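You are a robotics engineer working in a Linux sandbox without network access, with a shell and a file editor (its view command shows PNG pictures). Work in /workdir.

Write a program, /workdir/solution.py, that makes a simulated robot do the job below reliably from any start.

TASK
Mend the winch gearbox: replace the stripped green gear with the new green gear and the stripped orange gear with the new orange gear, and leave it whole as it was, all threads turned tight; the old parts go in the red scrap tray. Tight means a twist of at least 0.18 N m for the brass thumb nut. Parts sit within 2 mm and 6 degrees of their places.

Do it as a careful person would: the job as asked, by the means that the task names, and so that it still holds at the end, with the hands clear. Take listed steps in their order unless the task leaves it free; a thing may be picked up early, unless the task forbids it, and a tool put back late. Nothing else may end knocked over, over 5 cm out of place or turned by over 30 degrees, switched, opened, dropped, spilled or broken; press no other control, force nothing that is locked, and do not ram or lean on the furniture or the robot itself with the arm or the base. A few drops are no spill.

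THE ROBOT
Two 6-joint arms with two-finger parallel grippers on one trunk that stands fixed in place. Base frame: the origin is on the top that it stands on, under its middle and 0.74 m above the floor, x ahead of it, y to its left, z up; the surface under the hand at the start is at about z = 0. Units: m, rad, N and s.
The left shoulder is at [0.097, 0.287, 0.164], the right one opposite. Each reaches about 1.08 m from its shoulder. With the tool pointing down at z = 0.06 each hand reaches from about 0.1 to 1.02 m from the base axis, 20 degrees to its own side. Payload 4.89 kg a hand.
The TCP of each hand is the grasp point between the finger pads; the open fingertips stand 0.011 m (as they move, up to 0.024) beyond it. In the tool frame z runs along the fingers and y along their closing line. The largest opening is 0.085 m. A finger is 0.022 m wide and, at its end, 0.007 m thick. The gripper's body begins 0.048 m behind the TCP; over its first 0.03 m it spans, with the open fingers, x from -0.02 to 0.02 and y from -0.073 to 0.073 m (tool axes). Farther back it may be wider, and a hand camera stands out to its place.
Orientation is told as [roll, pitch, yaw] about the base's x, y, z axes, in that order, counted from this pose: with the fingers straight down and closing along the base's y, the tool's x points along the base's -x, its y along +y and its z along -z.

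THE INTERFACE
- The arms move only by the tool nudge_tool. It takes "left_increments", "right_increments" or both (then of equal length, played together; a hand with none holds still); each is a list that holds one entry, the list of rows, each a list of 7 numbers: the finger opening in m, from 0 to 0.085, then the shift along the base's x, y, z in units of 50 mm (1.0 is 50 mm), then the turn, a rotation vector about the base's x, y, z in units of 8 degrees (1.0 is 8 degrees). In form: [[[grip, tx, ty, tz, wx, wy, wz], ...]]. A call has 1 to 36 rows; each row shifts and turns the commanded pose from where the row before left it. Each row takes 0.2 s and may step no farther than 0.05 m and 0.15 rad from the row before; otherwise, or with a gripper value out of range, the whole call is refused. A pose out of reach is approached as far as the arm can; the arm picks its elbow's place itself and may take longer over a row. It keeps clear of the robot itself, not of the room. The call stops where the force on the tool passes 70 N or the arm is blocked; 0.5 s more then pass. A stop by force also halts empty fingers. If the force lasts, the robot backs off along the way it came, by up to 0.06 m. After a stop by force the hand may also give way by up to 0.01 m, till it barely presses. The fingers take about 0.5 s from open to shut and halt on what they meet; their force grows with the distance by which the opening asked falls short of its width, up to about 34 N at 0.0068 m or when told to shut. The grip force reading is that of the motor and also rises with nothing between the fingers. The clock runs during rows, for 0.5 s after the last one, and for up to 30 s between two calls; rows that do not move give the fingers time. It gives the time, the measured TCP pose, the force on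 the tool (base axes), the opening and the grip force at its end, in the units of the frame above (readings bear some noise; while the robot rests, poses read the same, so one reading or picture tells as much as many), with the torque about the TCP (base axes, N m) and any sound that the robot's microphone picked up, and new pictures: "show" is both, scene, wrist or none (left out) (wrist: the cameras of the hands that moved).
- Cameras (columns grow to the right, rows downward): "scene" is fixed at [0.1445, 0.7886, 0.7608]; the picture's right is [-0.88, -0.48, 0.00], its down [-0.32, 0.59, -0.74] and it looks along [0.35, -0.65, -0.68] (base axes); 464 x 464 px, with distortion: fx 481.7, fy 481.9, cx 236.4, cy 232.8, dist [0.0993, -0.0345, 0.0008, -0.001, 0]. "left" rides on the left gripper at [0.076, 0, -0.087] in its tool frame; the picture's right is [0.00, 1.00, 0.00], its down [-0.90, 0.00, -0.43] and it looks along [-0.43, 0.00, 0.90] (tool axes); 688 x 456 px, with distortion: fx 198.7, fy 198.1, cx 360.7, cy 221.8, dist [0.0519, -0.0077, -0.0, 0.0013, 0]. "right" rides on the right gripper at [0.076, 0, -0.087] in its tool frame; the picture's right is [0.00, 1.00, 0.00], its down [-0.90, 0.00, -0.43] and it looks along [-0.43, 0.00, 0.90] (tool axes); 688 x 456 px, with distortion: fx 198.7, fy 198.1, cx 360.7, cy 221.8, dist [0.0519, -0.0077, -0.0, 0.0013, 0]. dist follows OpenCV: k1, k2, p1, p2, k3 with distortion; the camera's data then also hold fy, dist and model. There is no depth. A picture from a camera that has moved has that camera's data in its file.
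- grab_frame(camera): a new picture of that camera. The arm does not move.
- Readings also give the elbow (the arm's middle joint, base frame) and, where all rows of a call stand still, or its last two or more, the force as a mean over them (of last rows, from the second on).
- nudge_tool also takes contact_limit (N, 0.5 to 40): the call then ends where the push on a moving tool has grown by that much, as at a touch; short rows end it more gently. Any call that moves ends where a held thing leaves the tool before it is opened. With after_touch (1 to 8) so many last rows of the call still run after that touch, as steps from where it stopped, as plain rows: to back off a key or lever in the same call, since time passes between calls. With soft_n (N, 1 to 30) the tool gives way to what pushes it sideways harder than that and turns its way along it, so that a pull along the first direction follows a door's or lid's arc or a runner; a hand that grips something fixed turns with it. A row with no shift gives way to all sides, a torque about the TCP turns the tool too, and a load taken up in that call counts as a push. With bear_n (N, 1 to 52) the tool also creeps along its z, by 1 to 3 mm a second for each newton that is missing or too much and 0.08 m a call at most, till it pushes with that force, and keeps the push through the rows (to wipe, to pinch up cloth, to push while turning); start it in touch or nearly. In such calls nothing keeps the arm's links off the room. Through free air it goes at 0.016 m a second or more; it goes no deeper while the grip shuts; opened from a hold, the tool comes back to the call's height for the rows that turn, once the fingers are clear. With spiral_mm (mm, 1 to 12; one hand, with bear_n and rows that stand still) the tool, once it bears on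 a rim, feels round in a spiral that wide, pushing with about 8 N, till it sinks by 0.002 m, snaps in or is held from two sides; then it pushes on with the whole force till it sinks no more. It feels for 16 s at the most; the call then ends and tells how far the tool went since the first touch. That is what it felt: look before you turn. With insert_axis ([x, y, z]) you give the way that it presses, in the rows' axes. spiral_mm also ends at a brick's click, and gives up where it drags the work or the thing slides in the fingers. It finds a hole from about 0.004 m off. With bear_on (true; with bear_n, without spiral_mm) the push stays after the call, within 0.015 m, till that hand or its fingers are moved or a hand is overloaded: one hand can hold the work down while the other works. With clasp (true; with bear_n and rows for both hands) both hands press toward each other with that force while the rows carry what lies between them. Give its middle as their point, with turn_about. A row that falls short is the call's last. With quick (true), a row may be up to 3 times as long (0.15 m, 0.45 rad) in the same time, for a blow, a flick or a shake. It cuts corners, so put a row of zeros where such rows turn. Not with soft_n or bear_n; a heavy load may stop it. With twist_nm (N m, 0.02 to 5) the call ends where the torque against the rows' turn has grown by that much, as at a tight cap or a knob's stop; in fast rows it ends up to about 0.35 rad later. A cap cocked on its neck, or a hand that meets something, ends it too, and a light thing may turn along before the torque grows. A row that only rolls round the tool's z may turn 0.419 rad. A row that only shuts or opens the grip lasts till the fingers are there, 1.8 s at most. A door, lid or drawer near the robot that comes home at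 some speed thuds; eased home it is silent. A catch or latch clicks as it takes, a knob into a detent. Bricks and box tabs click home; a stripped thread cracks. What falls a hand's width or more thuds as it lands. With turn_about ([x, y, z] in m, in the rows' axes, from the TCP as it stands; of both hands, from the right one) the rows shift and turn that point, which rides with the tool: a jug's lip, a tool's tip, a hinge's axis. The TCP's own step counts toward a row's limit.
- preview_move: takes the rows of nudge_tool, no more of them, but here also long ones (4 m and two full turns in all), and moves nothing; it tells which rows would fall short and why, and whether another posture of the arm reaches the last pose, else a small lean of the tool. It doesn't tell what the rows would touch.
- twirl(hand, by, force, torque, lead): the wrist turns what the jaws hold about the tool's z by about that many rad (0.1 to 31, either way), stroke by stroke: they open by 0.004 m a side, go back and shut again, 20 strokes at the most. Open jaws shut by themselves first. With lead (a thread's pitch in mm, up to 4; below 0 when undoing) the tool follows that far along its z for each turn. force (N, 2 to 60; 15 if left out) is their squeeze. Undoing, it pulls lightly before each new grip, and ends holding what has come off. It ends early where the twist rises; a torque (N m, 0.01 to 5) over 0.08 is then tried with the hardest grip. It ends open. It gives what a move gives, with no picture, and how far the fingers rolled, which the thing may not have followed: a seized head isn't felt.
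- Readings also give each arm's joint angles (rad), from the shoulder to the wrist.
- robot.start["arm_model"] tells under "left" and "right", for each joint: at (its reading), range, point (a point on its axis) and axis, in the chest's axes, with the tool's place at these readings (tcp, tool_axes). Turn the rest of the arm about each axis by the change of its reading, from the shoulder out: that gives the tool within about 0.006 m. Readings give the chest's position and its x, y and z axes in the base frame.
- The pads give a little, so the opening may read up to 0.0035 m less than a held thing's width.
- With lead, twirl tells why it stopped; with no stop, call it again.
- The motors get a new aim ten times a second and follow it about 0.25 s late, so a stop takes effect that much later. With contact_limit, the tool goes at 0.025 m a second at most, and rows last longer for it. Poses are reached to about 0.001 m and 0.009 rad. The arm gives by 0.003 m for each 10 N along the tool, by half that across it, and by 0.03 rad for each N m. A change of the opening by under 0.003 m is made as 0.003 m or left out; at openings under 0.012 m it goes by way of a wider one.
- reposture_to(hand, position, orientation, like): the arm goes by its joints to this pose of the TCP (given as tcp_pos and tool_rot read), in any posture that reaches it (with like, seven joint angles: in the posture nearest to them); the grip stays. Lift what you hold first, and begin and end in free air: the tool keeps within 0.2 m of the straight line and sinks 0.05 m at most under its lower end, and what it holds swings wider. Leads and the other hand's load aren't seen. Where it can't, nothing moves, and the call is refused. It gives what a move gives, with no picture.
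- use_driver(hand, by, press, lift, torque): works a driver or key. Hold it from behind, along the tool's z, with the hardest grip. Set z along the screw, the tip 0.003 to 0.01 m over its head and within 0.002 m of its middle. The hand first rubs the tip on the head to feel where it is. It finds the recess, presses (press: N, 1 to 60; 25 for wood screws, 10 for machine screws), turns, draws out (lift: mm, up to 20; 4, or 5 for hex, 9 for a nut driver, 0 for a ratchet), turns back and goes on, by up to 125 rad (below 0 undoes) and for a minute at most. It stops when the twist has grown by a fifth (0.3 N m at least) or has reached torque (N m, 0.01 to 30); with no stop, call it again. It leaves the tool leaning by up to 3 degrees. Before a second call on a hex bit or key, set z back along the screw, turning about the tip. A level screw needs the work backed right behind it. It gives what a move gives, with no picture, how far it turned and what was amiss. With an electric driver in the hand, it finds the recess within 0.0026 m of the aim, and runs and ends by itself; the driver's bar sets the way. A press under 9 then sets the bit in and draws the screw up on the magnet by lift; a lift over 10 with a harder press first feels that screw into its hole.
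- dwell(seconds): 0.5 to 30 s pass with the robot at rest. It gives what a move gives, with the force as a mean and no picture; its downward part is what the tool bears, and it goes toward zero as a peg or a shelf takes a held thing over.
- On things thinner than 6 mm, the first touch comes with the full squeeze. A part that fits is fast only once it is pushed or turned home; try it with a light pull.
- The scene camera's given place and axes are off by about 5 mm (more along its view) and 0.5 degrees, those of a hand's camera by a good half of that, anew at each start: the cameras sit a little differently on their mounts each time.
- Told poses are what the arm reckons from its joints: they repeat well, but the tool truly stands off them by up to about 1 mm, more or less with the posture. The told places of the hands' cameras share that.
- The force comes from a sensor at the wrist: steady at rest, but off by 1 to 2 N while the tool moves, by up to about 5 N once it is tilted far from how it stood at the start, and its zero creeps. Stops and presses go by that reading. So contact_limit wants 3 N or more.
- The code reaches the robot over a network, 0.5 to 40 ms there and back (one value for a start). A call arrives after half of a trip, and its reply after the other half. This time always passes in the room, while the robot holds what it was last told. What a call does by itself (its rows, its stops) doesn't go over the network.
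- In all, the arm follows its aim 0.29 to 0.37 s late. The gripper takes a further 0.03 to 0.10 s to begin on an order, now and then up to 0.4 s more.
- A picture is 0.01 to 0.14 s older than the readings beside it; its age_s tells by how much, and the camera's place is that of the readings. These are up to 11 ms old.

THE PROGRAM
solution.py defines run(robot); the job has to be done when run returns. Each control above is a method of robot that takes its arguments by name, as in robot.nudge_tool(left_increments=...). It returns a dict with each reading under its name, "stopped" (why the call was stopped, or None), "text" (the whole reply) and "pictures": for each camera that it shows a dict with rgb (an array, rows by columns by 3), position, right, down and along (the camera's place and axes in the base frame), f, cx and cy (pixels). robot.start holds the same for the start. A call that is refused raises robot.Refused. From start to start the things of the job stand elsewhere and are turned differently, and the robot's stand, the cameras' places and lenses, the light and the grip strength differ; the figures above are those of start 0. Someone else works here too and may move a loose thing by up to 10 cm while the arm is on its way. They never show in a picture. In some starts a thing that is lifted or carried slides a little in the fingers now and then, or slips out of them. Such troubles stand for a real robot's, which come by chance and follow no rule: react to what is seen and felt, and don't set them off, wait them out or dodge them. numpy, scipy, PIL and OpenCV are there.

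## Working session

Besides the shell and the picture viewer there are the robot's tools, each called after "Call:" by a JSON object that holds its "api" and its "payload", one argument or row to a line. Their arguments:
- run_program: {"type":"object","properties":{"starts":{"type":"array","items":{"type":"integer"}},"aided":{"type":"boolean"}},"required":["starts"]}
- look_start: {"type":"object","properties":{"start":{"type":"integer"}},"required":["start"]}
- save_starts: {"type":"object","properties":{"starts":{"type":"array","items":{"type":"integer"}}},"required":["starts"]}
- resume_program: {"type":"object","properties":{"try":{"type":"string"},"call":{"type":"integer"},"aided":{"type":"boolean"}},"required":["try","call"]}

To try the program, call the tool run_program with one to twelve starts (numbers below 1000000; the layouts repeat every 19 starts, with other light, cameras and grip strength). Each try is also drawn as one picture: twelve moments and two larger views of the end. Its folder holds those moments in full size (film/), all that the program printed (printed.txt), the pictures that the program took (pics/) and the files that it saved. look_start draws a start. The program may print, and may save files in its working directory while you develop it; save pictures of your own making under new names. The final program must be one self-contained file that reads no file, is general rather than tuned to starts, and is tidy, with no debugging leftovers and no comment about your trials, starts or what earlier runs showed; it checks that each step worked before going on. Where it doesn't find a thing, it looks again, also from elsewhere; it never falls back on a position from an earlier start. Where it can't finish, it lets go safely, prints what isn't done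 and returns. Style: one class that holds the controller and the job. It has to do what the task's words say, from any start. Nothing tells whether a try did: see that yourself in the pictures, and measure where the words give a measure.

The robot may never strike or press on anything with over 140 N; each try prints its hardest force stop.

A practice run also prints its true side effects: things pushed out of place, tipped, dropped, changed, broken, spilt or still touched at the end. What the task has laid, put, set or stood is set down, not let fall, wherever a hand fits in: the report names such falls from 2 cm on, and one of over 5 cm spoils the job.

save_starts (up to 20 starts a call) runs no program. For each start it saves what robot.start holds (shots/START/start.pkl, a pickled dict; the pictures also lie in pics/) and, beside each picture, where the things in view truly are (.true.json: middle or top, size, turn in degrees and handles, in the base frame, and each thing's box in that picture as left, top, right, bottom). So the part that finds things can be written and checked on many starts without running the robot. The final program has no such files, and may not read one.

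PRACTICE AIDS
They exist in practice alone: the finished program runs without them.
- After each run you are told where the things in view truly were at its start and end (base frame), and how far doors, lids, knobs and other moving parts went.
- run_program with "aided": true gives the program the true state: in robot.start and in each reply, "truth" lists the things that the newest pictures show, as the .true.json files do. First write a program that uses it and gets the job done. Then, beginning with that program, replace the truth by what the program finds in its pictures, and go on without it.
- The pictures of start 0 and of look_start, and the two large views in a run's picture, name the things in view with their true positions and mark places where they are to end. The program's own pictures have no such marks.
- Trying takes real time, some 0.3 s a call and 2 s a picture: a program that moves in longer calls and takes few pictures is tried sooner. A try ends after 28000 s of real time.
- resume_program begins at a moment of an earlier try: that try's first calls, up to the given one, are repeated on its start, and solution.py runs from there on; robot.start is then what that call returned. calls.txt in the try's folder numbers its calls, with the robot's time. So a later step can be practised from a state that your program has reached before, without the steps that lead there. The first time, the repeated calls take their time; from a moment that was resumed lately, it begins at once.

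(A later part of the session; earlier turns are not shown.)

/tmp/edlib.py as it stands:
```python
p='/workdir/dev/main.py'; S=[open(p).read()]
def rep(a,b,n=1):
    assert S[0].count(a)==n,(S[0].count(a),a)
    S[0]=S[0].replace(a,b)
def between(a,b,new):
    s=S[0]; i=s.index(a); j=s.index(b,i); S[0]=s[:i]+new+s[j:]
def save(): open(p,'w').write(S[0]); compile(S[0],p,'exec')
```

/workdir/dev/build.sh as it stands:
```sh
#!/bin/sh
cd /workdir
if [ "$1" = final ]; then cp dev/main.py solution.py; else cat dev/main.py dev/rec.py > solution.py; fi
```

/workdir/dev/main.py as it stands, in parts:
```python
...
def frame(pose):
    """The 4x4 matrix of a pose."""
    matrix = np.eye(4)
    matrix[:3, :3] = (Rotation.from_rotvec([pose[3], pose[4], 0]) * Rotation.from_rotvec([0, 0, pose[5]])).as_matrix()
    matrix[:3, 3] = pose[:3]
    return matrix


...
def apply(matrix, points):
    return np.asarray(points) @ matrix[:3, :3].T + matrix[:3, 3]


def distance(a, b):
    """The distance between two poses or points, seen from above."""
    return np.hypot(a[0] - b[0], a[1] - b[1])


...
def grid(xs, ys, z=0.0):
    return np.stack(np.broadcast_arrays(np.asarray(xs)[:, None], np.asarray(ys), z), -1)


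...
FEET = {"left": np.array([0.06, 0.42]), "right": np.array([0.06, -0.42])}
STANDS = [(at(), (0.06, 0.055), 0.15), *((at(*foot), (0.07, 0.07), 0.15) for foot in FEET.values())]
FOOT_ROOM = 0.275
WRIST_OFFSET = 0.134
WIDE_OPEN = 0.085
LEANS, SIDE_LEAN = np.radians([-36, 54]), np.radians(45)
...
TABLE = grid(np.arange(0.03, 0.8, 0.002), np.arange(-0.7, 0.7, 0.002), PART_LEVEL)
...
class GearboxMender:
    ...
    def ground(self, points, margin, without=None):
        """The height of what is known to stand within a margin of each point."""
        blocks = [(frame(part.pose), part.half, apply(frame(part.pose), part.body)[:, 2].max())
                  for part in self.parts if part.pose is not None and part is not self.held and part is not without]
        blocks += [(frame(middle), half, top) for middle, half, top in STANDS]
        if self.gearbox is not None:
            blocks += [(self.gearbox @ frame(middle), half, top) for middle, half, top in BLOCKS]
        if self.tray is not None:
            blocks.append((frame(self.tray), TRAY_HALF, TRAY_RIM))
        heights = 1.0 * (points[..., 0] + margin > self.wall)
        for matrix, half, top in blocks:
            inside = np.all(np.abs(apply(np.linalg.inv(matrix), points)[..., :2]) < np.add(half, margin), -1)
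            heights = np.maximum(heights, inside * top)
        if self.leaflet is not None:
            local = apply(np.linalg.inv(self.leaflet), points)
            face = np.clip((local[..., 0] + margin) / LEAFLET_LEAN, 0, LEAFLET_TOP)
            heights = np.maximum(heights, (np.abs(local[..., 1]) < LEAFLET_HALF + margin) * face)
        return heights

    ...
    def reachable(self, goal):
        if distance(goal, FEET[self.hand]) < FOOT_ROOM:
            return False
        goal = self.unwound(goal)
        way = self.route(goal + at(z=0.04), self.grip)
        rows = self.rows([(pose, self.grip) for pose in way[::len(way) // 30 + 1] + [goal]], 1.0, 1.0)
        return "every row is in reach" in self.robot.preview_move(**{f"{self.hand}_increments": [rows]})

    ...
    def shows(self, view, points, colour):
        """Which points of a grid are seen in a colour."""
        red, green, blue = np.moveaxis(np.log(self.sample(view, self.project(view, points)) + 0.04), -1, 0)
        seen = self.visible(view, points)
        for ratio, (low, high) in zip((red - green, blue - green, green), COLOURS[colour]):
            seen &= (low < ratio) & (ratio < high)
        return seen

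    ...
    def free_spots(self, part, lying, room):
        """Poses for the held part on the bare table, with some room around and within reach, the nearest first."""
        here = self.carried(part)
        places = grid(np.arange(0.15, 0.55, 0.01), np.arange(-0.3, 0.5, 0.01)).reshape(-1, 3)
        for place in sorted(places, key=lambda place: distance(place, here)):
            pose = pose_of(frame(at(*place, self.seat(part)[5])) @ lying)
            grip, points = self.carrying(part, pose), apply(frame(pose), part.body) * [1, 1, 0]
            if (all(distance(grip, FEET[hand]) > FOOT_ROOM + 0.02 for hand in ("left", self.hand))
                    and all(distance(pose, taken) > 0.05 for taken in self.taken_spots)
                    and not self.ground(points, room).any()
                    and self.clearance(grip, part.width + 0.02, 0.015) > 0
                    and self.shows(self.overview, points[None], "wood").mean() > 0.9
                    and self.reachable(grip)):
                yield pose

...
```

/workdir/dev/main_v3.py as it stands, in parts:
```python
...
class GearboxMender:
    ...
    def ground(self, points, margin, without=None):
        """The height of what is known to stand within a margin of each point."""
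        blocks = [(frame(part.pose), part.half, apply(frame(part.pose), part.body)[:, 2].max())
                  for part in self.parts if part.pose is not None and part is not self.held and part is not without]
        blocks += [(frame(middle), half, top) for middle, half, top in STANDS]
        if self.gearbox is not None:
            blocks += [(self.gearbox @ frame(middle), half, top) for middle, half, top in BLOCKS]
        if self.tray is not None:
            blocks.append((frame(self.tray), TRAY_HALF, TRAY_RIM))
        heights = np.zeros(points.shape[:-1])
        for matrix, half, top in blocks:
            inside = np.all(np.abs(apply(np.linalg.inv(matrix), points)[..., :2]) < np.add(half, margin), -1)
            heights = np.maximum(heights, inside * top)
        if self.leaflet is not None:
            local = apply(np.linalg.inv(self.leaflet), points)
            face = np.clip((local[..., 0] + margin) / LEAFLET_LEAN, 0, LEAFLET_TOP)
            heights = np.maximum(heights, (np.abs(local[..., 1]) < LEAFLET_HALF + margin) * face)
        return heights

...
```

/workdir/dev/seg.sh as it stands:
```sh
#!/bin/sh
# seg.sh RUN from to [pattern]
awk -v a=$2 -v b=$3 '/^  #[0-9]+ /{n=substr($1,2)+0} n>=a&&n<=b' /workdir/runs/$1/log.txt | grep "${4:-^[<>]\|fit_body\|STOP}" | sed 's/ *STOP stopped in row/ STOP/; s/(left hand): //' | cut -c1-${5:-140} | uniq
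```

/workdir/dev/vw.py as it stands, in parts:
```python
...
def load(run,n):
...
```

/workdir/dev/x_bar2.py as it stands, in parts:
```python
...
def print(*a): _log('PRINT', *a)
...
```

```bash
cd /tmp; cat > e5.py <<'E'
from edlib import *
rep('''        heights = 1.0 * (points[..., 0] + margin > self.wall)
''','''        heights = np.zeros(points.shape[:-1])
''')
rep('''        if distance(goal, FEET[self.hand]) < FOOT_ROOM:
            return False
''','''        if distance(goal, FEET[self.hand]) < FOOT_ROOM or apply(frame(goal), WRIST)[:, 0].max() > self.wall - WALL_ROOM:
            return False
''')
rep('''FOOT_ROOM = 0.275
WRIST_OFFSET = 0.134
''','''FOOT_ROOM, WALL_ROOM = 0.275, 0.12
WRIST, WRIST_OFFSET = [[0, 0, 0], [0, 0, 0.27]], 0.134
''')
rep('grid(np.arange(0.15, 0.55, 0.01), np.arange(-0.3, 0.5, 0.01))','grid(np.arange(0.15, self.wall - 0.2, 0.01), np.arange(-0.3, 0.5, 0.01))')
save()
E
python3 e5.py; cd /workdir; grep -n "wall" dev/main.py; grep -n "arange(0.1" dev/main_v3.py; cat > /tmp/t2.py <<'E'
import sys,pickle,glob; sys.path.insert(0,'/workdir/dev')
from vw import *
for d in sorted(glob.glob('/workdir/runs/022_*')+glob.glob('/workdir/runs/027_*')+glob.glob('/workdir/runs/019_*')):
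    r=d.split('/')[-1]
    try: m,v=load(r,1)
    except Exception as e: print(r,e); continue
    m2,_=load(r,8)
    print(r, round(TABLE[m.shows(v, TABLE, "wood").mean(1) > 0.1, 0, 0].max(),3), m2.gearbox[0,3].round(3))
E
python3 /tmp/t2.py; python3 - <<'E'
import glob,json
xs=[]
for f in glob.glob('/workdir/shots/*/pics/*.true.json'):
    t=json.load(open(f)); t=t if isinstance(t,list) else t.get('things',t)
    g=[x for x in t if x['name']=='bearing bar']
    for x in t:
        if x['name'] in('green gear','orange gear') and g: xs.append((round(x['centre'][0]-g[0]['centre'][0],3),x['centre'][:2]))
print(sorted(set((a,tuple(b)) for a,b in xs))[-6:])
E
```

```text
75:def edge(corners, tint, count, wall=0.0):
76:    """Outline rows (point, outward normal, height of the wall below, tint) along a line with the face on its left."""
83:    return np.column_stack([points, normals, np.full(count, wall), np.tile(tint, (count, 1))])
86:def circle(x, y, z, radius, tint, count, wall=0.0):
89:    return edge(corners, tint, count, wall)
92:def rectangle(x0, x1, y0, y1, z, tint, count, wall=0.0):
93:    return edge([[x0, y0, z], [x1, y0, z], [x1, y1, z], [x0, y1, z], [x0, y0, z]], tint, count, wall)
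222:        self.cameras, self.overview, self.wall = {}, None, np.inf
364:        if distance(goal, FEET[self.hand]) < FOOT_ROOM or apply(frame(goal), WRIST)[:, 0].max() > self.wall - WALL_ROOM:
428:        """Which points of a grid have the part's colour and lie neither at the wall nor behind the white leaflet."""
434:        return self.shows(view, points, part.colour) & ~hidden & (points[..., 0] < self.wall - 0.01)
461:        """The outline's points in its own frame, moved to the foot of every wall that faces the camera."""
963:        places = grid(np.arange(0.15, self.wall - 0.2, 0.01), np.arange(-0.3, 0.5, 0.01)).reshape(-1, 3)
1117:        self.wall = TABLE[self.shows(self.overview, TABLE, "wood").mean(1) > 0.1, 0, 0].max()
894:        places = grid(np.arange(0.15, 0.52, 0.01), np.arange(-0.3, 0.31, 0.01)).reshape(-1, 3)
019_start124 list index out of range
019_start125 list index out of range
019_start126 list index out of range
022_start133 0.734 0.33
022_start134 0.718 0.33
022_start135 0.688 0.28
022_start136 0.684 0.28
022_start137 0.684 0.28
022_start138 0.724 0.329
022_start139 0.714 0.33
022_start140 0.688 0.28
022_start141 0.736 0.33
022_start142 0.68 0.279
022_start143 0.682 0.28
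022_start144 0.728 0.33
027_start134 0.718 0.33
027_start138 0.724 0.329
027_start139 0.716 0.33
027_start140 0.688 0.28
027_start141 0.736 0.33
027_start142 0.68 0.28
[(0.101, (0.431, 0.147)), (0.104, (0.384, -0.047)), (0.104, (0.384, 0.007)), (0.113, (0.443, 0.024)), (0.13, (0.46, 0.278)), (0.206, (0.486, 0.289))]
```

```bash
cd /workdir; grep -H "STOP.*\(passed\|70 N\|blocked\)" runs/02[0-4]*/log.txt | cut -c1-260 | head -20
```

```text
runs/023_start133/log.txt:  #421 t=695.9 r n16  [551.0 -742.7 101.9 | -2.6 -1.5 46.9] F [-1.1, -1.2, 1.6] Mz -0.04 op 0.0826 2.2 STOP stopped in row 4 (right hand): the force on the tool passed its limit at 101 N (the readings are from after the stop); t {'sto
runs/024_start135/log.txt:  #224 t=419.5 l n29  [631.6 66.5 283.9 | 7.2 0.6 -95.4] F [-0.8, -0.2, -0.1] Mz 0.03 op 0.0823 3.8 STOP stopped in row 24 (left hand): the force on the tool passed its limit at 106 N (the readings are from after the stop); t {'stops 
runs/024_start135/log.txt:  #317 t=543.5 l n29  [634.2 71.4 277.5 | 8.4 1.0 -96.8] F [-2.5, -0.1, -3.1] Mz 0.03 op 0.0796 0.0 STOP stopped in row 24 (left hand): the force on the tool passed its limit at 116 N (the readings are from after the stop); t {'stops 
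```

```bash
cd /workdir; sed -i 's/FOOT_ROOM, WALL_ROOM = 0.275, 0.12/FOOT_ROOM, WALL_ROOM = 0.275, 0.11/' dev/main.py; dev/build.sh; cat dev/tab.py | head -40
```

```text
import sys,glob,re,collections
# per step: fit qualities and values across runs
D=collections.defaultdict(list)
for f in sorted(sum([glob.glob('runs/%s*/log.txt'%a) for a in sys.argv[1:]],[])):
    st=f.split('/')[1]; cur=None; fits=[]; phase=''
    for l in open(f):
        if l.startswith('> transfer'): phase=l.split('(')[0].split()[-1]
        m=re.match(r'> (measure_on_pin|inspect|measure) +(the [a-z ]+?) *\(',l)
        if m: cur=(m[1],m[2].replace('first ','').replace('second ',''),phase); fits=[]; sc=None
        m=re.match(r' +scan n\d+ (-?[\d.]+)',l)
        if m and cur and sc is None: sc=float(m[1])
        m=re.match(r' +fit n\d+ ([\d.]+) \[(.*)\]',l)
        if m and cur: fits.append((float(m[1]),[float(x) for x in m[2].replace('|','').split()]))
        if l.startswith('< '+(cur[0]+' ' if cur else '??')): D[cur].append((st,sc,fits)); cur=None
for k in sorted(D):
    print(*k); v=[x for x in D[k] if x[2]]
    print('   scan',*['%2d'%(100*x[1]) for x in v]); print('   q   ',*['%2d'%(100*x[2][0][0]) for x in v])
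    if k[0]=='measure_on_pin': print('   z   ',*[x[2][0][1][2] for x in v])
    if k[0]=='inspect':
        print('   x   ',*[x[2][0][1][0] for x in v]); print('   z/tilt',*['%s/%s'%(x[2][-1][1][2],x[2][-1][1][4]) for x in v])
```

Call:
{"api": "run_program", "payload": {
  "starts": [145,146,147,148,149,150,151,159,152,153,154,155],
  "aided": true
}}

```text
start 145: the program ran to its end; ended at 878 s after 479 calls; force stops 0; side effects: none; picture: runs/028_start145/film.png
truly, at the start (base frame, m): bearing bar middle [0.33, -0.065, 0.076], turned -90.0 degrees; green gear middle [0.395, 0.108, 0.017], turned -56.0 degrees; orange gear middle [0.197, 0.096, 0.013], turned 167.0 degrees; blue gear middle [0.33, -0.114, 0.057], turned -90.0 degrees; brass thumb nut middle [0.33, 0.024, 0.078], turned -90.0 degrees; brass thumb nut middle [0.33, -0.155, 0.078], turned -90.0 degrees; stripped green gear middle [0.332, -0.042, 0.048], turned -90.0 degrees; stripped orange gear middle [0.332, -0.078, 0.053], turned -90.0 degrees; red scrap tray inside top [0.31, -0.35, 0.004], turned -90.0 degrees; gearbox leaflet middle [0.579, 0.044, 0.133], turned -91.0 degrees; red scrap tray middle [0.31, -0.35, 0.015], turned -90.0 degrees
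truly, at the end (base frame, m): bearing bar middle [0.33, -0.066, 0.076], turned -90.0 degrees; green gear middle [0.33, -0.041, 0.048], turned -47.0 degrees; orange gear middle [0.33, -0.078, 0.053], turned 177.0 degrees; blue gear middle [0.33, -0.115, 0.057], turned -90.0 degrees; brass thumb nut middle [0.33, 0.024, 0.078], turned 117.0 degrees; brass thumb nut middle [0.33, -0.155, 0.078], turned 113.0 degrees; stripped green gear middle [0.336, -0.35, 0.021], turned -90.0 degrees; stripped orange gear middle [0.29, -0.306, 0.017], turned -90.0 degrees; red scrap tray inside top [0.31, -0.35, 0.004], turned -90.0 degrees; gearbox leaflet middle [0.579, 0.044, 0.133], turned -91.0 degrees
The gearbox is mended.
clock 878.3 calls 479

start 146: the program ran to its end; ended at 796 s after 452 calls; force stops 0; side effects: none; picture: runs/028_start146/film.png
truly, at the start (base frame, m): bearing bar middle [0.28, 0.034, 0.076], turned -90.0 degrees; green gear middle [0.381, 0.21, 0.017], turned 120.0 degrees; orange gear middle [0.14, 0.27, 0.013], turned 115.0 degrees; blue gear middle [0.28, -0.015, 0.057], turned -90.0 degrees; brass thumb nut middle [0.28, 0.124, 0.078], turned -90.0 degrees; brass thumb nut middle [0.28, -0.055, 0.078], turned -90.0 degrees; stripped green gear middle [0.282, 0.058, 0.048], turned -90.0 degrees; stripped orange gear middle [0.282, 0.022, 0.053], turned -90.0 degrees; red scrap tray inside top [0.26, -0.25, 0.004], turned -90.0 degrees; gearbox leaflet middle [0.55, -0.03, 0.133], turned -92.0 degrees
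truly, at the end (base frame, m): bearing bar middle [0.281, 0.034, 0.076], turned -90.0 degrees; green gear middle [0.28, 0.058, 0.048], turned 121.0 degrees; orange gear middle [0.28, 0.022, 0.053], turned 136.0 degrees; blue gear middle [0.28, -0.014, 0.057], turned -85.0 degrees; brass thumb nut middle [0.269, 0.176, 0.013], turned 98.0 degrees; brass thumb nut middle [0.35, -0.122, 0.008], turned 107.0 degrees; stripped green gear middle [0.285, -0.25, 0.021], turned -90.0 degrees; stripped orange gear middle [0.24, -0.207, 0.017], turned -90.0 degrees; red scrap tray inside top [0.26, -0.25, 0.004], turned -90.0 degrees; gearbox leaflet middle [0.55, -0.03, 0.133], turned -92.0 degrees
Trying again: the first nut slipped out of the fingers.
Trying again: the fingers met something on their way down to the first nut.
Trying again: the fingers did not get hold of the first nut.
Stopped: neither hand can get at the first nut. Not done: fit the first nut, fit the second nut, check the work.
clock 796.5 calls 452

start 147: the program ran to its end; ended at 937 s after 547 calls; force stops 0; side effects: none; picture: runs/028_start147/film.png
truly, at the start (base frame, m): bearing bar middle [0.28, -0.065, 0.076], turned -90.0 degrees; green gear middle [0.342, 0.121, 0.017], turned 162.0 degrees; orange gear middle [0.384, 0.007, 0.013], turned 55.0 degrees; blue gear middle [0.28, -0.114, 0.057], turned -90.0 degrees; brass thumb nut middle [0.28, 0.024, 0.078], turned -90.0 degrees; brass thumb nut middle [0.28, -0.155, 0.078], turned -90.0 degrees; stripped green gear middle [0.282, -0.042, 0.048], turned -90.0 degrees; stripped orange gear middle [0.282, -0.078, 0.053], turned -90.0 degrees; red scrap tray inside top [0.26, -0.35, 0.004], turned -90.0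 degrees; gearbox leaflet middle [0.555, -0.062, 0.133], turned -93.0 degrees; maze wall middle [0.432, -0.741, 0.018], turned -90.0 degrees; maze wall middle [0.386, -0.741, 0.018], turned -90.0 degrees; red scrap tray middle [0.26, -0.35, 0.015], turned -90.0 degrees
truly, at the end (base frame, m): bearing bar middle [0.281, -0.066, 0.076], turned -90.0 degrees; green gear middle [0.28, -0.042, 0.048], turned 164.0 degrees; orange gear middle [0.28, -0.078, 0.053], turned 55.0 degrees; blue gear middle [0.28, -0.115, 0.057], turned -90.0 degrees; brass thumb nut middle [0.28, 0.024, 0.078], turned 110.0 degrees; brass thumb nut middle [0.28, -0.155, 0.078], turned 129.0 degrees; stripped green gear middle [0.285, -0.349, 0.021], turned -90.0 degrees; stripped orange gear middle [0.241, -0.305, 0.017], turned -90.0 degrees; red scrap tray inside top [0.26, -0.35, 0.004], turned -90.0 degrees; gearbox leaflet middle [0.555, -0.062, 0.133], turned -93.0 degrees
Trying again: the first nut slipped out of the fingers.
Trying again: the first nut is no longer where it stood.
The gearbox is mended.
clock 937.3 calls 547

start 148: the program ran to its end; ended at 858 s after 497 calls; force stops 0; side effects: none; picture: runs/028_start148/film.png
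truly, at the start (base frame, m): bearing bar middle [0.28, -0.015, 0.076], turned -90.0 degrees; green gear middle [0.141, 0.131, 0.017], turned 125.0 degrees; orange gear middle [0.384, -0.047, 0.013], turned -76.0 degrees; blue gear middle [0.28, -0.064, 0.057], turned -90.0 degrees; brass thumb nut middle [0.28, 0.074, 0.078], turned -90.0 degrees; brass thumb nut middle [0.28, -0.105, 0.078], turned -90.0 degrees; stripped green gear middle [0.282, 0.008, 0.048], turned -90.0 degrees; stripped orange gear middle [0.282, -0.028, 0.053], turned -90.0 degrees; red scrap tray inside top [0.26, -0.3, 0.004], turned -90.0 degrees; gearbox leaflet middle [0.557, 0.066, 0.133], turned -90.0 degrees
truly, at the end (base frame, m): bearing bar middle [0.281, -0.016, 0.076], turned -90.0 degrees; green gear middle [0.28, 0.009, 0.048], turned 135.0 degrees; orange gear middle [0.28, -0.028, 0.053], turned -84.0 degrees; blue gear middle [0.28, -0.065, 0.057], turned -90.0 degrees; brass thumb nut middle [0.28, 0.074, 0.078], turned 122.0 degrees; brass thumb nut middle [0.28, -0.105, 0.078], turned 126.0 degrees; stripped green gear middle [0.286, -0.3, 0.021], turned -90.0 degrees; stripped orange gear middle [0.241, -0.256, 0.017], turned -90.0 degrees; red scrap tray inside top [0.26, -0.3, 0.004], turned -90.0 degrees; gearbox leaflet middle [0.557, 0.066, 0.133], turned -90.0 degrees
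The gearbox is mended.
clock 858.1 calls 497

start 149: the program ran to its end; ended at 1089 s after 623 calls; force stops 0; side effects: none; picture: runs/028_start149/film.png
truly, at the start (base frame, m): bearing bar middle [0.33, -0.016, 0.076], turned -90.0 degrees; green gear middle [0.307, 0.2, 0.017], turned -72.0 degrees; orange gear middle [0.22, 0.21, 0.013], turned -24.0 degrees; blue gear middle [0.33, -0.065, 0.057], turned -90.0 degrees; brass thumb nut middle [0.33, 0.074, 0.078], turned -90.0 degrees; brass thumb nut middle [0.33, -0.105, 0.078], turned -90.0 degrees; stripped green gear middle [0.332, 0.008, 0.048], turned -90.0 degrees; stripped orange gear middle [0.332, -0.028, 0.053], turned -90.0 degrees; red scrap tray inside top [0.31, -0.3, 0.004], turned -90.0 degrees; gearbox leaflet middle [0.559, -0.039, 0.133], turned -86.0 degrees; red scrap tray middle [0.31, -0.3, 0.015], turned -90.0 degrees
truly, at the end (base frame, m): bearing bar middle [0.33, -0.016, 0.076], turned -90.0 degrees; green gear middle [0.33, 0.008, 0.048], turned -93.0 degrees; orange gear middle [0.33, -0.029, 0.053], turned -26.0 degrees; blue gear middle [0.33, -0.064, 0.057], turned -106.0 degrees; brass thumb nut middle [0.33, 0.074, 0.078], turned 122.0 degrees; brass thumb nut middle [0.33, -0.105, 0.078], turned 123.0 degrees; stripped green gear middle [0.336, -0.3, 0.021], turned -90.0 degrees; stripped orange gear middle [0.291, -0.256, 0.017], turned -90.0 degrees; red scrap tray inside top [0.31, -0.3, 0.004], turned -90.0 degrees; gearbox leaflet middle [0.559, -0.039, 0.133], turned -86.0 degrees
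Trying again: the blue gear slipped out of the fingers.
Trying again: the new green gear slipped out of the fingers.
Trying again: the bearing bar is no longer where it stood.
The gearbox is mended.
clock 1088.5 calls 623

start 150: the program ran to its end; ended at 977 s after 532 calls; force stops 0; side effects: none; picture: runs/028_start150/film.png
truly, at the start (base frame, m): bearing bar middle [0.28, -0.015, 0.076], turned -90.0 degrees; green gear middle [0.142, -0.008, 0.017], turned 83.0 degrees; orange gear middle [0.123, 0.204, 0.013], turned 55.0 degrees; blue gear middle [0.28, -0.064, 0.057], turned -90.0 degrees; brass thumb nut middle [0.28, 0.074, 0.078], turned -90.0 degrees; brass thumb nut middle [0.28, -0.105, 0.078], turned -90.0 degrees; stripped green gear middle [0.282, 0.008, 0.048], turned -90.0 degrees; stripped orange gear middle [0.282, -0.028, 0.053], turned -90.0 degrees; red scrap tray inside top [0.26, -0.3, 0.004], turned -90.0 degrees; gearbox leaflet middle [0.549, -0.068, 0.133], turned -88.0 degrees
truly, at the end (base frame, m): bearing bar middle [0.28, -0.016, 0.076], turned -90.0 degrees; green gear middle [0.28, 0.009, 0.048], turned 165.0 degrees; orange gear middle [0.28, -0.028, 0.053], turned 53.0 degrees; blue gear middle [0.28, -0.065, 0.057], turned -90.0 degrees; brass thumb nut middle [0.28, 0.074, 0.078], turned 124.0 degrees; brass thumb nut middle [0.28, -0.105, 0.078], turned 121.0 degrees; stripped green gear middle [0.286, -0.3, 0.021], turned -90.0 degrees; stripped orange gear middle [0.241, -0.257, 0.017], turned -90.0 degrees; red scrap tray inside top [0.26, -0.3, 0.004], turned -90.0 degrees; gearbox leaflet middle [0.549, -0.068, 0.133], turned -88.0 degrees
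The gearbox is mended.
clock 977.4 calls 532

start 151: the program ran to its end; ended at 960 s after 523 calls; force stops 0; side effects: none; picture: runs/028_start151/film.png
truly, at the start (base frame, m): bearing bar middle [0.33, 0.084, 0.076], turned -90.0 degrees; green gear middle [0.205, 0.039, 0.017], turned -40.0 degrees; orange gear middle [0.4, 0.167, 0.013], turned -173.0 degrees; blue gear middle [0.33, 0.035, 0.057], turned -90.0 degrees; brass thumb nut middle [0.33, 0.174, 0.078], turned -90.0 degrees; brass thumb nut middle [0.33, -0.005, 0.078], turned -90.0 degrees; stripped green gear middle [0.332, 0.108, 0.048], turned -90.0 degrees; stripped orange gear middle [0.332, 0.072, 0.053], turned -90.0 degrees; red scrap tray inside top [0.31, -0.2, 0.004], turned -90.0 degrees; gearbox leaflet middle [0.58, -0.006, 0.133], turned -79.0 degrees; red scrap tray middle [0.31, -0.2, 0.015], turned -90.0 degrees
truly, at the end (base frame, m): bearing bar middle [0.33, 0.084, 0.076], turned -90.0 degrees; green gear middle [0.33, 0.108, 0.048], turned -46.0 degrees; orange gear middle [0.33, 0.072, 0.053], turned 112.0 degrees; blue gear middle [0.33, 0.035, 0.057], turned -88.0 degrees; brass thumb nut middle [0.33, 0.174, 0.078], turned 111.0 degrees; brass thumb nut middle [0.33, -0.005, 0.078], turned 119.0 degrees; stripped green gear middle [0.332, -0.2, 0.021], turned -90.0 degrees; stripped orange gear middle [0.291, -0.156, 0.017], turned -90.0 degrees; red scrap tray inside top [0.31, -0.2, 0.004], turned -90.0 degrees; gearbox leaflet middle [0.58, -0.006, 0.133], turned -79.0 degrees
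Trying again: something lies where the blue gear was to be laid.
Trying again: something lies where the blue gear was to be laid.
Trying again: the new green gear is no longer where it stood.
The gearbox is mended.
clock 959.6 calls 523

start 159: the program ran to its end; ended at 1132 s after 603 calls; force stops 0; side effects: none; picture: runs/028_start159/film.png
truly, at the start (base frame, m): bearing bar middle [0.28, 0.034, 0.076], turned -90.0 degrees; green gear middle [0.294, 0.224, 0.017], turned 175.0 degrees; orange gear middle [0.486, 0.289, 0.013], turned 23.0 degrees; blue gear middle [0.28, -0.015, 0.057], turned -90.0 degrees; brass thumb nut middle [0.28, 0.124, 0.078], turned -90.0 degrees; brass thumb nut middle [0.28, -0.055, 0.078], turned -90.0 degrees; stripped green gear middle [0.282, 0.058, 0.048], turned -90.0 degrees; stripped orange gear middle [0.282, 0.022, 0.053], turned -90.0 degrees; red scrap tray inside top [0.26, -0.25, 0.004], turned -90.0 degrees; gearbox leaflet middle [0.51, -0.038, 0.133], turned -86.0 degrees
truly, at the end (base frame, m): bearing bar middle [0.28, 0.034, 0.076], turned -90.0 degrees; green gear middle [0.28, 0.059, 0.048], turned 179.0 degrees; orange gear middle [0.28, 0.022, 0.053], turned 28.0 degrees; blue gear middle [0.28, -0.015, 0.057], turned 180.0 degrees; brass thumb nut middle [0.28, 0.124, 0.078], turned 127.0 degrees; brass thumb nut middle [0.28, -0.055, 0.078], turned 47.0 degrees; stripped green gear middle [0.285, -0.249, 0.021], turned -90.0 degrees; stripped orange gear middle [0.241, -0.207, 0.017], turned -90.0 degrees; red scrap tray inside top [0.26, -0.25, 0.004], turned -90.0 degrees; gearbox leaflet middle [0.51, -0.038, 0.133], turned -86.0 degrees
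Trying again: the blue gear slipped out of the fingers.
Trying again: the second nut did not run down its thread.
The gearbox is mended.
clock 1132.0 calls 603

start 152: the program ran to its end; ended at 868 s after 496 calls; force stops 0; side effects: none; picture: runs/028_start152/film.png
truly, at the start (base frame, m): bearing bar middle [0.33, 0.084, 0.076], turned -90.0 degrees; green gear middle [0.217, 0.138, 0.017], turned -49.0 degrees; orange gear middle [0.426, 0.102, 0.013], turned 177.0 degrees; blue gear middle [0.33, 0.035, 0.057], turned -90.0 degrees; brass thumb nut middle [0.33, 0.174, 0.078], turned -90.0 degrees; brass thumb nut middle [0.33, -0.005, 0.078], turned -90.0 degrees; stripped green gear middle [0.332, 0.108, 0.048], turned -90.0 degrees; stripped orange gear middle [0.332, 0.072, 0.053], turned -90.0 degrees; red scrap tray inside top [0.31, -0.2, 0.004], turned -90.0 degrees; gearbox leaflet middle [0.611, 0.098, 0.133], turned -94.0 degrees; red scrap tray middle [0.31, -0.2, 0.015], turned -90.0 degrees
truly, at the end (base frame, m): bearing bar middle [0.33, 0.084, 0.076], turned -90.0 degrees; green gear middle [0.33, 0.109, 0.048], turned -46.0 degrees; orange gear middle [0.33, 0.072, 0.053], turned -174.0 degrees; blue gear middle [0.33, 0.035, 0.057], turned -120.0 degrees; brass thumb nut middle [0.33, 0.174, 0.078], turned 118.0 degrees; brass thumb nut middle [0.33, -0.005, 0.078], turned 123.0 degrees; stripped green gear middle [0.335, -0.2, 0.021], turned -90.0 degrees; stripped orange gear middle [0.291, -0.156, 0.017], turned -90.0 degrees; red scrap tray inside top [0.31, -0.2, 0.004], turned -90.0 degrees; gearbox leaflet middle [0.611, 0.098, 0.133], turned -94.0 degrees
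The gearbox is mended.
clock 868.2 calls 496

start 153: the program ran to its end; ended at 925 s after 493 calls; force stops 0; side effects: none; picture: runs/028_start153/film.png
truly, at the start (base frame, m): bearing bar middle [0.33, 0.034, 0.076], turned -90.0 degrees; green gear middle [0.46, 0.278, 0.017], turned -10.0 degrees; orange gear middle [0.298, 0.226, 0.013], turned -39.0 degrees; blue gear middle [0.33, -0.015, 0.057], turned -90.0 degrees; brass thumb nut middle [0.33, 0.124, 0.078], turned -90.0 degrees; brass thumb nut middle [0.33, -0.055, 0.078], turned -90.0 degrees; stripped green gear middle [0.332, 0.058, 0.048], turned -90.0 degrees; stripped orange gear middle [0.332, 0.022, 0.053], turned -90.0 degrees; red scrap tray inside top [0.31, -0.25, 0.004], turned -90.0 degrees; gearbox leaflet middle [0.575, -0.082, 0.133], turned -105.0 degrees; red scrap tray middle [0.31, -0.25, 0.015], turned -90.0 degrees
truly, at the end (base frame, m): bearing bar middle [0.33, 0.034, 0.076], turned -90.0 degrees; green gear middle [0.33, 0.058, 0.048], turned 0.0 degrees; orange gear middle [0.33, 0.022, 0.053], turned -44.0 degrees; blue gear middle [0.33, -0.015, 0.057], turned -86.0 degrees; brass thumb nut middle [0.33, 0.124, 0.078], turned 119.0 degrees; brass thumb nut middle [0.33, -0.055, 0.078], turned 124.0 degrees; stripped green gear middle [0.335, -0.25, 0.021], turned -90.0 degrees; stripped orange gear middle [0.291, -0.206, 0.017], turned -90.0 degrees; red scrap tray inside top [0.31, -0.25, 0.004], turned -90.0 degrees; gearbox leaflet middle [0.575, -0.082, 0.133], turned -105.0 degrees
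The gearbox is mended.
clock 924.7 calls 493

start 154: the program ran to its end; ended at 855 s after 482 calls; force stops 0; side effects: none; picture: runs/028_start154/film.png
truly, at the start (base frame, m): bearing bar middle [0.28, -0.065, 0.076], turned -90.0 degrees; orange gear middle [0.309, 0.168, 0.013], turned -45.0 degrees; blue gear middle [0.28, -0.114, 0.057], turned -90.0 degrees; brass thumb nut middle [0.28, 0.024, 0.078], turned -90.0 degrees; brass thumb nut middle [0.28, -0.155, 0.078], turned -90.0 degrees; stripped green gear middle [0.282, -0.042, 0.048], turned -90.0 degrees; stripped orange gear middle [0.282, -0.078, 0.053], turned -90.0 degrees; red scrap tray inside top [0.26, -0.35, 0.004], turned -90.0 degrees; gearbox leaflet middle [0.542, -0.154, 0.133], turned -99.0 degrees; red scrap tray middle [0.26, -0.35, 0.015], turned -90.0 degrees
truly, at the end (base frame, m): bearing bar middle [0.281, -0.066, 0.076], turned -90.0 degrees; green gear middle [0.28, -0.042, 0.048], turned -107.0 degrees; orange gear middle [0.28, -0.078, 0.053], turned -36.0 degrees; blue gear middle [0.28, -0.115, 0.057], turned -90.0 degrees; brass thumb nut middle [0.28, 0.024, 0.078], turned 125.0 degrees; brass thumb nut middle [0.28, -0.155, 0.078], turned 128.0 degrees; stripped green gear middle [0.285, -0.35, 0.021], turned -90.0 degrees; stripped orange gear middle [0.24, -0.306, 0.017], turned -90.0 degrees; red scrap tray inside top [0.26, -0.35, 0.004], turned -90.0 degrees; gearbox leaflet middle [0.542, -0.154, 0.133], turned -99.0 degrees
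The gearbox is mended.
clock 854.9 calls 482

start 155: the program ran to its end; ended at 1026 s after 555 calls; force stops 0; side effects: none; picture: runs/028_start155/film.png
truly, at the start (base frame, m): bearing bar middle [0.28, -0.066, 0.076], turned -90.0 degrees; green gear middle [0.125, 0.026, 0.017], turned 101.0 degrees; orange gear middle [0.145, 0.278, 0.013], turned 69.0 degrees; blue gear middle [0.28, -0.115, 0.057], turned -90.0 degrees; brass thumb nut middle [0.28, 0.024, 0.078], turned -90.0 degrees; brass thumb nut middle [0.28, -0.155, 0.078], turned -90.0 degrees; stripped green gear middle [0.282, -0.042, 0.048], turned -90.0 degrees; stripped orange gear middle [0.282, -0.078, 0.053], turned -90.0 degrees; red scrap tray inside top [0.26, -0.35, 0.004], turned -90.0 degrees; gearbox leaflet middle [0.456, -0.085, 0.133], turned -91.0 degrees; red scrap tray middle [0.26, -0.35, 0.015], turned -90.0 degrees
truly, at the end (base frame, m): bearing bar middle [0.28, -0.066, 0.076], turned -90.0 degrees; green gear middle [0.28, -0.042, 0.048], turned 91.0 degrees; orange gear middle [0.28, -0.078, 0.053], turned -134.0 degrees; blue gear middle [0.28, -0.114, 0.057], turned -86.0 degrees; brass thumb nut middle [0.28, 0.024, 0.078], turned 126.0 degrees; brass thumb nut middle [0.28, -0.155, 0.078], turned 123.0 degrees; stripped green gear middle [0.286, -0.351, 0.021], turned -90.0 degrees; stripped orange gear middle [0.241, -0.306, 0.017], turned -90.0 degrees; red scrap tray inside top [0.26, -0.35, 0.004], turned -90.0 degrees; gearbox leaflet middle [0.456, -0.085, 0.133], turned -91.0 degrees
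Trying again: the new green gear is no longer where it stood.
The gearbox is mended.
clock 1025.5 calls 555
```

```bash
cd /workdir; grep -n "slipped" runs/028_start146/log.txt | head -2; dev/seg.sh 028_start146 300 460 '^[<>]\|fit_bo\|STOP\|T brass\|VIEW\|NO' 190 | awk '/slipped/{f=1} f' | head -90
```

```text
625:<! fit_on InterruptedError('the first nut slipped out of the fingers')
<! fit_on InterruptedError('the first nut slipped out of the fingers')
> locate the first nut (call 361)
> measure_on_pin the first nut (call 362)
      T brass thumb nut [0.268, 0.182, 0.013] 98.0 90 [-0.005, 0.031]
    VIEW 45
< measure_on_pin False None
> search the first nut (call 365)
    VIEW 46
> examine the first nut [268.1 182.7 0.0 | 0.0 0.0 0.0] (call 368)
    VIEW 47
    VIEW 48
    VIEW 49
    VIEW 50
      fit_body 0.98 [275.6 183.0 12.0 | 12.3 -88.8 -28.0] tilt 90 cpu 0.6
< examine True [275.6 183.0 12.0 | 12.3 -88.8 -28.0]
> take_overturned the first nut (call 384)
  #385 preview NO left hand would fall short: row 27 (row 27: the arm would meet the robot's body; short by 0.04 m and 0.0 rad; no clear posture reaches the last pose from here; it does with
  #386 preview NO left hand would fall short: row 27, 28 (row 27: the arm would meet the robot's body; short by 0.007 m and 0.017 rad; no clear posture reaches the last pose from here; it do
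  #390 t=695.4 l n7 contac=5 [258.5 181.7 43.9 | -0.1 -25.1 7.8] F [-2.9, 0.2, 0.6] Mz -0.04 op 0.0452 0.1 STOP 4 the force on the tool changed by as much as was asked; the commanded pose no
<! take_overturned InterruptedError('the fingers met something on their way down to the first nut')
> locate the first nut (call 391)
> measure_on_pin the first nut (call 392)
    VIEW 51
< measure_on_pin False None
> search the first nut (call 395)
    VIEW 52
> examine the first nut [267.9 183.4 0.0 | 0.0 0.0 0.0] (call 398)
    VIEW 53
    VIEW 54
    VIEW 55
    VIEW 56
      fit_body 0.82 [271.4 179.7 19.6 | -37.1 -139.0 25.3] tilt 144 cpu 0.7
< examine True [271.4 179.7 19.6 | -37.1 -139.0 25.3]
> take_overturned the first nut (call 414)
  #415 preview NO left hand would fall short: row 13, 14, 15, 16 (row 13: the arm would meet the robot's body; short by 0.003 m and 0.07 rad; another posture of the arm reaches the last pose
  #416 preview NO left hand would fall short: row 28, 29 (row 28: the arm would meet the robot's body; short by 0.036 m and 0.0 rad; another posture of the arm reaches the last pose)
  #417 preview NO left hand would fall short: row 23, 24, 25, 26, 27, 28, 29 (row 23: the arm would meet the robot's body; short by 0.002 m and 0.105 rad; another posture of the arm reaches 
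> close_on the first nut [261.5 182.4 28.7 | -3.7 -13.9 -15.0] (call 421)
<! close_on InterruptedError('the fingers did not get hold of the first nut')
<! take_overturned InterruptedError('the fingers did not get hold of the first nut')
> locate the first nut (call 424)
> measure_on_pin the first nut (call 425)
      T brass thumb nut [0.269, 0.176, 0.013] 98.0 90 [-0.002, 0.028]
      T brass thumb nut [0.35, -0.122, 0.008] 107.0 0 [0.0, 0.015]
    VIEW 57
< measure_on_pin False None
> search the first nut (call 428)
    VIEW 58
> examine the first nut [268.6 176.5 0.0 | 0.0 0.0 0.0] (call 431)
    VIEW 59
    VIEW 60
    VIEW 61
    VIEW 62
      fit_body 0.90 [276.4 176.6 12.0 | 13.8 -88.9 -26.9] tilt 90 cpu 0.7
< examine True [276.4 176.6 12.0 | 13.8 -88.9 -26.9]
> take_overturned the first nut (call 447)
> fetch the first nut (call 447)
> change_to right (call 447)
> transfer the first nut lay_aside (call 450)
> take_overturned the first nut (call 450)
> fetch the first nut (call 450)
<! fetch RuntimeError('neither hand can get at the first nut')
<! take_overturned RuntimeError('neither hand can get at the first nut')
<! transfer RuntimeError('neither hand can get at the first nut')
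<! fetch RuntimeError('neither hand can get at the first nut')
<! take_overturned RuntimeError('neither hand can get at the first nut')
<! transfer RuntimeError('neither hand can get at the first nut')
> withdraw (call 450)
```

```bash
cd /workdir; grep -l "slipped" runs/0*/printed.txt | while read f; do d=$(dirname $f); echo "$(basename $d): $(grep -h 'slipped\|mended\|Stopped' $f | sed 's/Trying again: the //; s/ slipped out of the fingers//' | cut -c1-60 | tr '\n' ' ')"; done; ls runs | wc -l; cat dev/x_turn.py; cat dev/res.py
```

```text
014_start10: bearing bar. Stopped: the bearing bar is out of reach. Not done: fit the  
014_start2: bearing bar. Stopped: the bearing bar is out of reach. Not done: take off 
016_start13: new orange gear. The gearbox is mended. 
016_start16: bearing bar. The gearbox is mended. 
016_start19: first nut. Stopped: the first nut is out of reach. Not done: fit the fi 
018_start123: bearing bar. bearing bar. 
022_start133: new green gear. The gearbox is mended. 
022_start137: first nut. The gearbox is mended. 
028_start146: first nut. Stopped: neither hand can get at the first nut. Not done: fi 
028_start147: first nut. The gearbox is mended. 
028_start149: blue gear. new green gear. The gearbox is mended. 
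028_start159: blue gear. The gearbox is mended. 
126

# ======== DEV: tumble parts and recover them ========
def _seed(robot): return int(robot.start['pictures']['left']['rgb'].astype(int).sum())
def _tname(part): return {'nut': 'brass thumb nut', 'bar': 'bearing bar'}.get(part.kind) or ('' if part.sound else 'stripped ') + part.colour + ' gear'
class _Turn(_Dev):
    ROUNDS = {'nut': 2, 'bar': 1, 'gear': 2}
    def tumble(s, part):
        for _ in range(20):
            xy = s.rng.uniform([-0.13, -0.09], [0.13, 0.1]); big = part.kind != 'bar'
            pose = pose_of(s.gearbox @ frame([*xy, 0, 0, s.rng.uniform(-0.6, 0.6) * big, np.pi + s.rng.uniform(-1, 1) * (1 if big else 0.3)]))
            pose[2] = 0.1; pose[2] += max(0.02 - s.clearance(pose, part.width + 0.02, 0.015, part), 0)
            if s.reachable(pose): break
        s.travel(pose); s.held = None; part.pose = None; s.set_grip(part.width + 0.012); s.robot.dwell(seconds=2)
    def state(s, part):
        t = [t for t in s.robot.lastpic.get('truth') or [] if t['name'] == _tname(part)]
        return ' '.join('%s t%s z%s' % (np.round(apply(np.linalg.inv(s.gearbox), x['centre'])[:2] * 1e3), x['tilt'], x['foot_top_z']) for x in t)
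    def run(s):
        s.survey()
        for part in (*s.nuts, s.bar, s.blue, *s.old_gears, *s.new_gears):
            if not part.sound:
                s.transfer(part, s.scrap); continue
            for k in range(s.ROUNDS[part.kind]):
                before, c0, n0 = '?', s.nv, s.robot.n
                try:
                    s.transfer(part, s.tumble)
                    s.move(s.aim + at(z=0.05)); s.travel(LOOKOUTS[0], WIDE_OPEN); s.look(); before = s.state(part); n0, c0 = s.robot.n, s.nv
                    s.transfer(part, s.lay_aside)
                    _log('RESULT ok', part.name, 'view', c0, 'call', n0, '+%d' % (s.robot.n - n0), before, '=>', s.state(part))
                except (RuntimeError, InterruptedError) as e:
                    _log('RESULT FAIL', part.name, 'view', c0, 'call', n0, before, e)
                    if s.held: s.held = None; s.set_grip(WIDE_OPEN)
                    if s.hand == 'right': s.move(s.aim + at(z=0.05)); s.change_to('left')
                    break
def print(*a): _log('PRINT', *a)
def run(robot):
    r = _Rob(robot); m = _Turn(r); m.rng = np.random.default_rng(_seed(robot))
    try: m.run()
    except Exception: _log(_tb.format_exc()); print(_tb.format_exc()[-1500:])
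import sys,glob,re
ok=0
for f in sorted(glob.glob('/workdir/runs/%s_*/log.txt'%sys.argv[1])):
    pr=[]
    for l in open(f):
        if l.startswith('PRINT'): pr.append(re.sub(r' (the|to the|of the) (new |stripped |first |second |bearing |blue ).*','',l[20:].strip())[:34])
        if l.startswith('Traceback'): print(f,'TRACEBACK')
        if l.startswith('RESULT'):
            if 'FAIL' in l or pr: print(f.split('/')[-2][9:],l[7:].split('=>')[0].strip()[:170],{p:pr.count(p) for p in pr})
            else: ok+=1
            pr=[]
print('clean ok',ok)
```

```bash
cd /workdir; dev/seg.sh 026_start133 190 230 '^[<>]\|fit_ba\|STOP\|T bear\|VIEW\|NO' 170 | head -40; python3 dev/vw.py 026_start133:17,19 028_start146:47,49 -z 0.68
```

```text
    VIEW 16
> examine the bearing bar [291.4 98.0 0.0 | 0.0 0.0 0.0] (call 191)
    VIEW 17
    VIEW 18
    VIEW 19
    VIEW 20
      fit_bar 0.61 [288.0 90.9 25.7 | 6.5 -1.1 82.3] tilt 7 cpu 0.6
< examine True [288.4 88.5 23.5 | 7.6 -1.3 82.2]
> pick_up the bearing bar (call 207)
    VIEW 21
> measure  the bearing bar (call 211)
< measure True [288.1 89.0 23.5 | 7.2 -1.1 82.3]
  #213 t=386.6 l n7 contac=5 [293.7 132.4 62.6 | -0.5 -7.3 82.5] F [-0.1, 0.9, 0.7] Mz 0.02 op 0.0317 0.1 STOP 7 the force on the tool changed by as much as was asked; th
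<! pick_up InterruptedError('the fingers met something on their way down to the bearing bar')
> pick_up the bearing bar (call 214)
    VIEW 22
> measure  the bearing bar (call 218)
< measure True [288.2 88.8 23.9 | 8.6 -1.1 82.3]
  #220 t=398.6 l n7 contac=5 [293.9 131.2 63.4 | -0.3 8.8 -98.1] F [-0.3, 1.3, 1.1] Mz 0.02 op 0.0317 0.1 STOP 7 the force on the tool changed by as much as was asked; th
<! pick_up InterruptedError('the fingers met something on their way down to the bearing bar')
> pick_up the bearing bar (call 221)
> take_overturned the bearing bar (call 221)
> fetch the bearing bar (call 221)
> change_to right (call 221)
    VIEW 23
> calibrate   (call 227)
    VIEW 24
```

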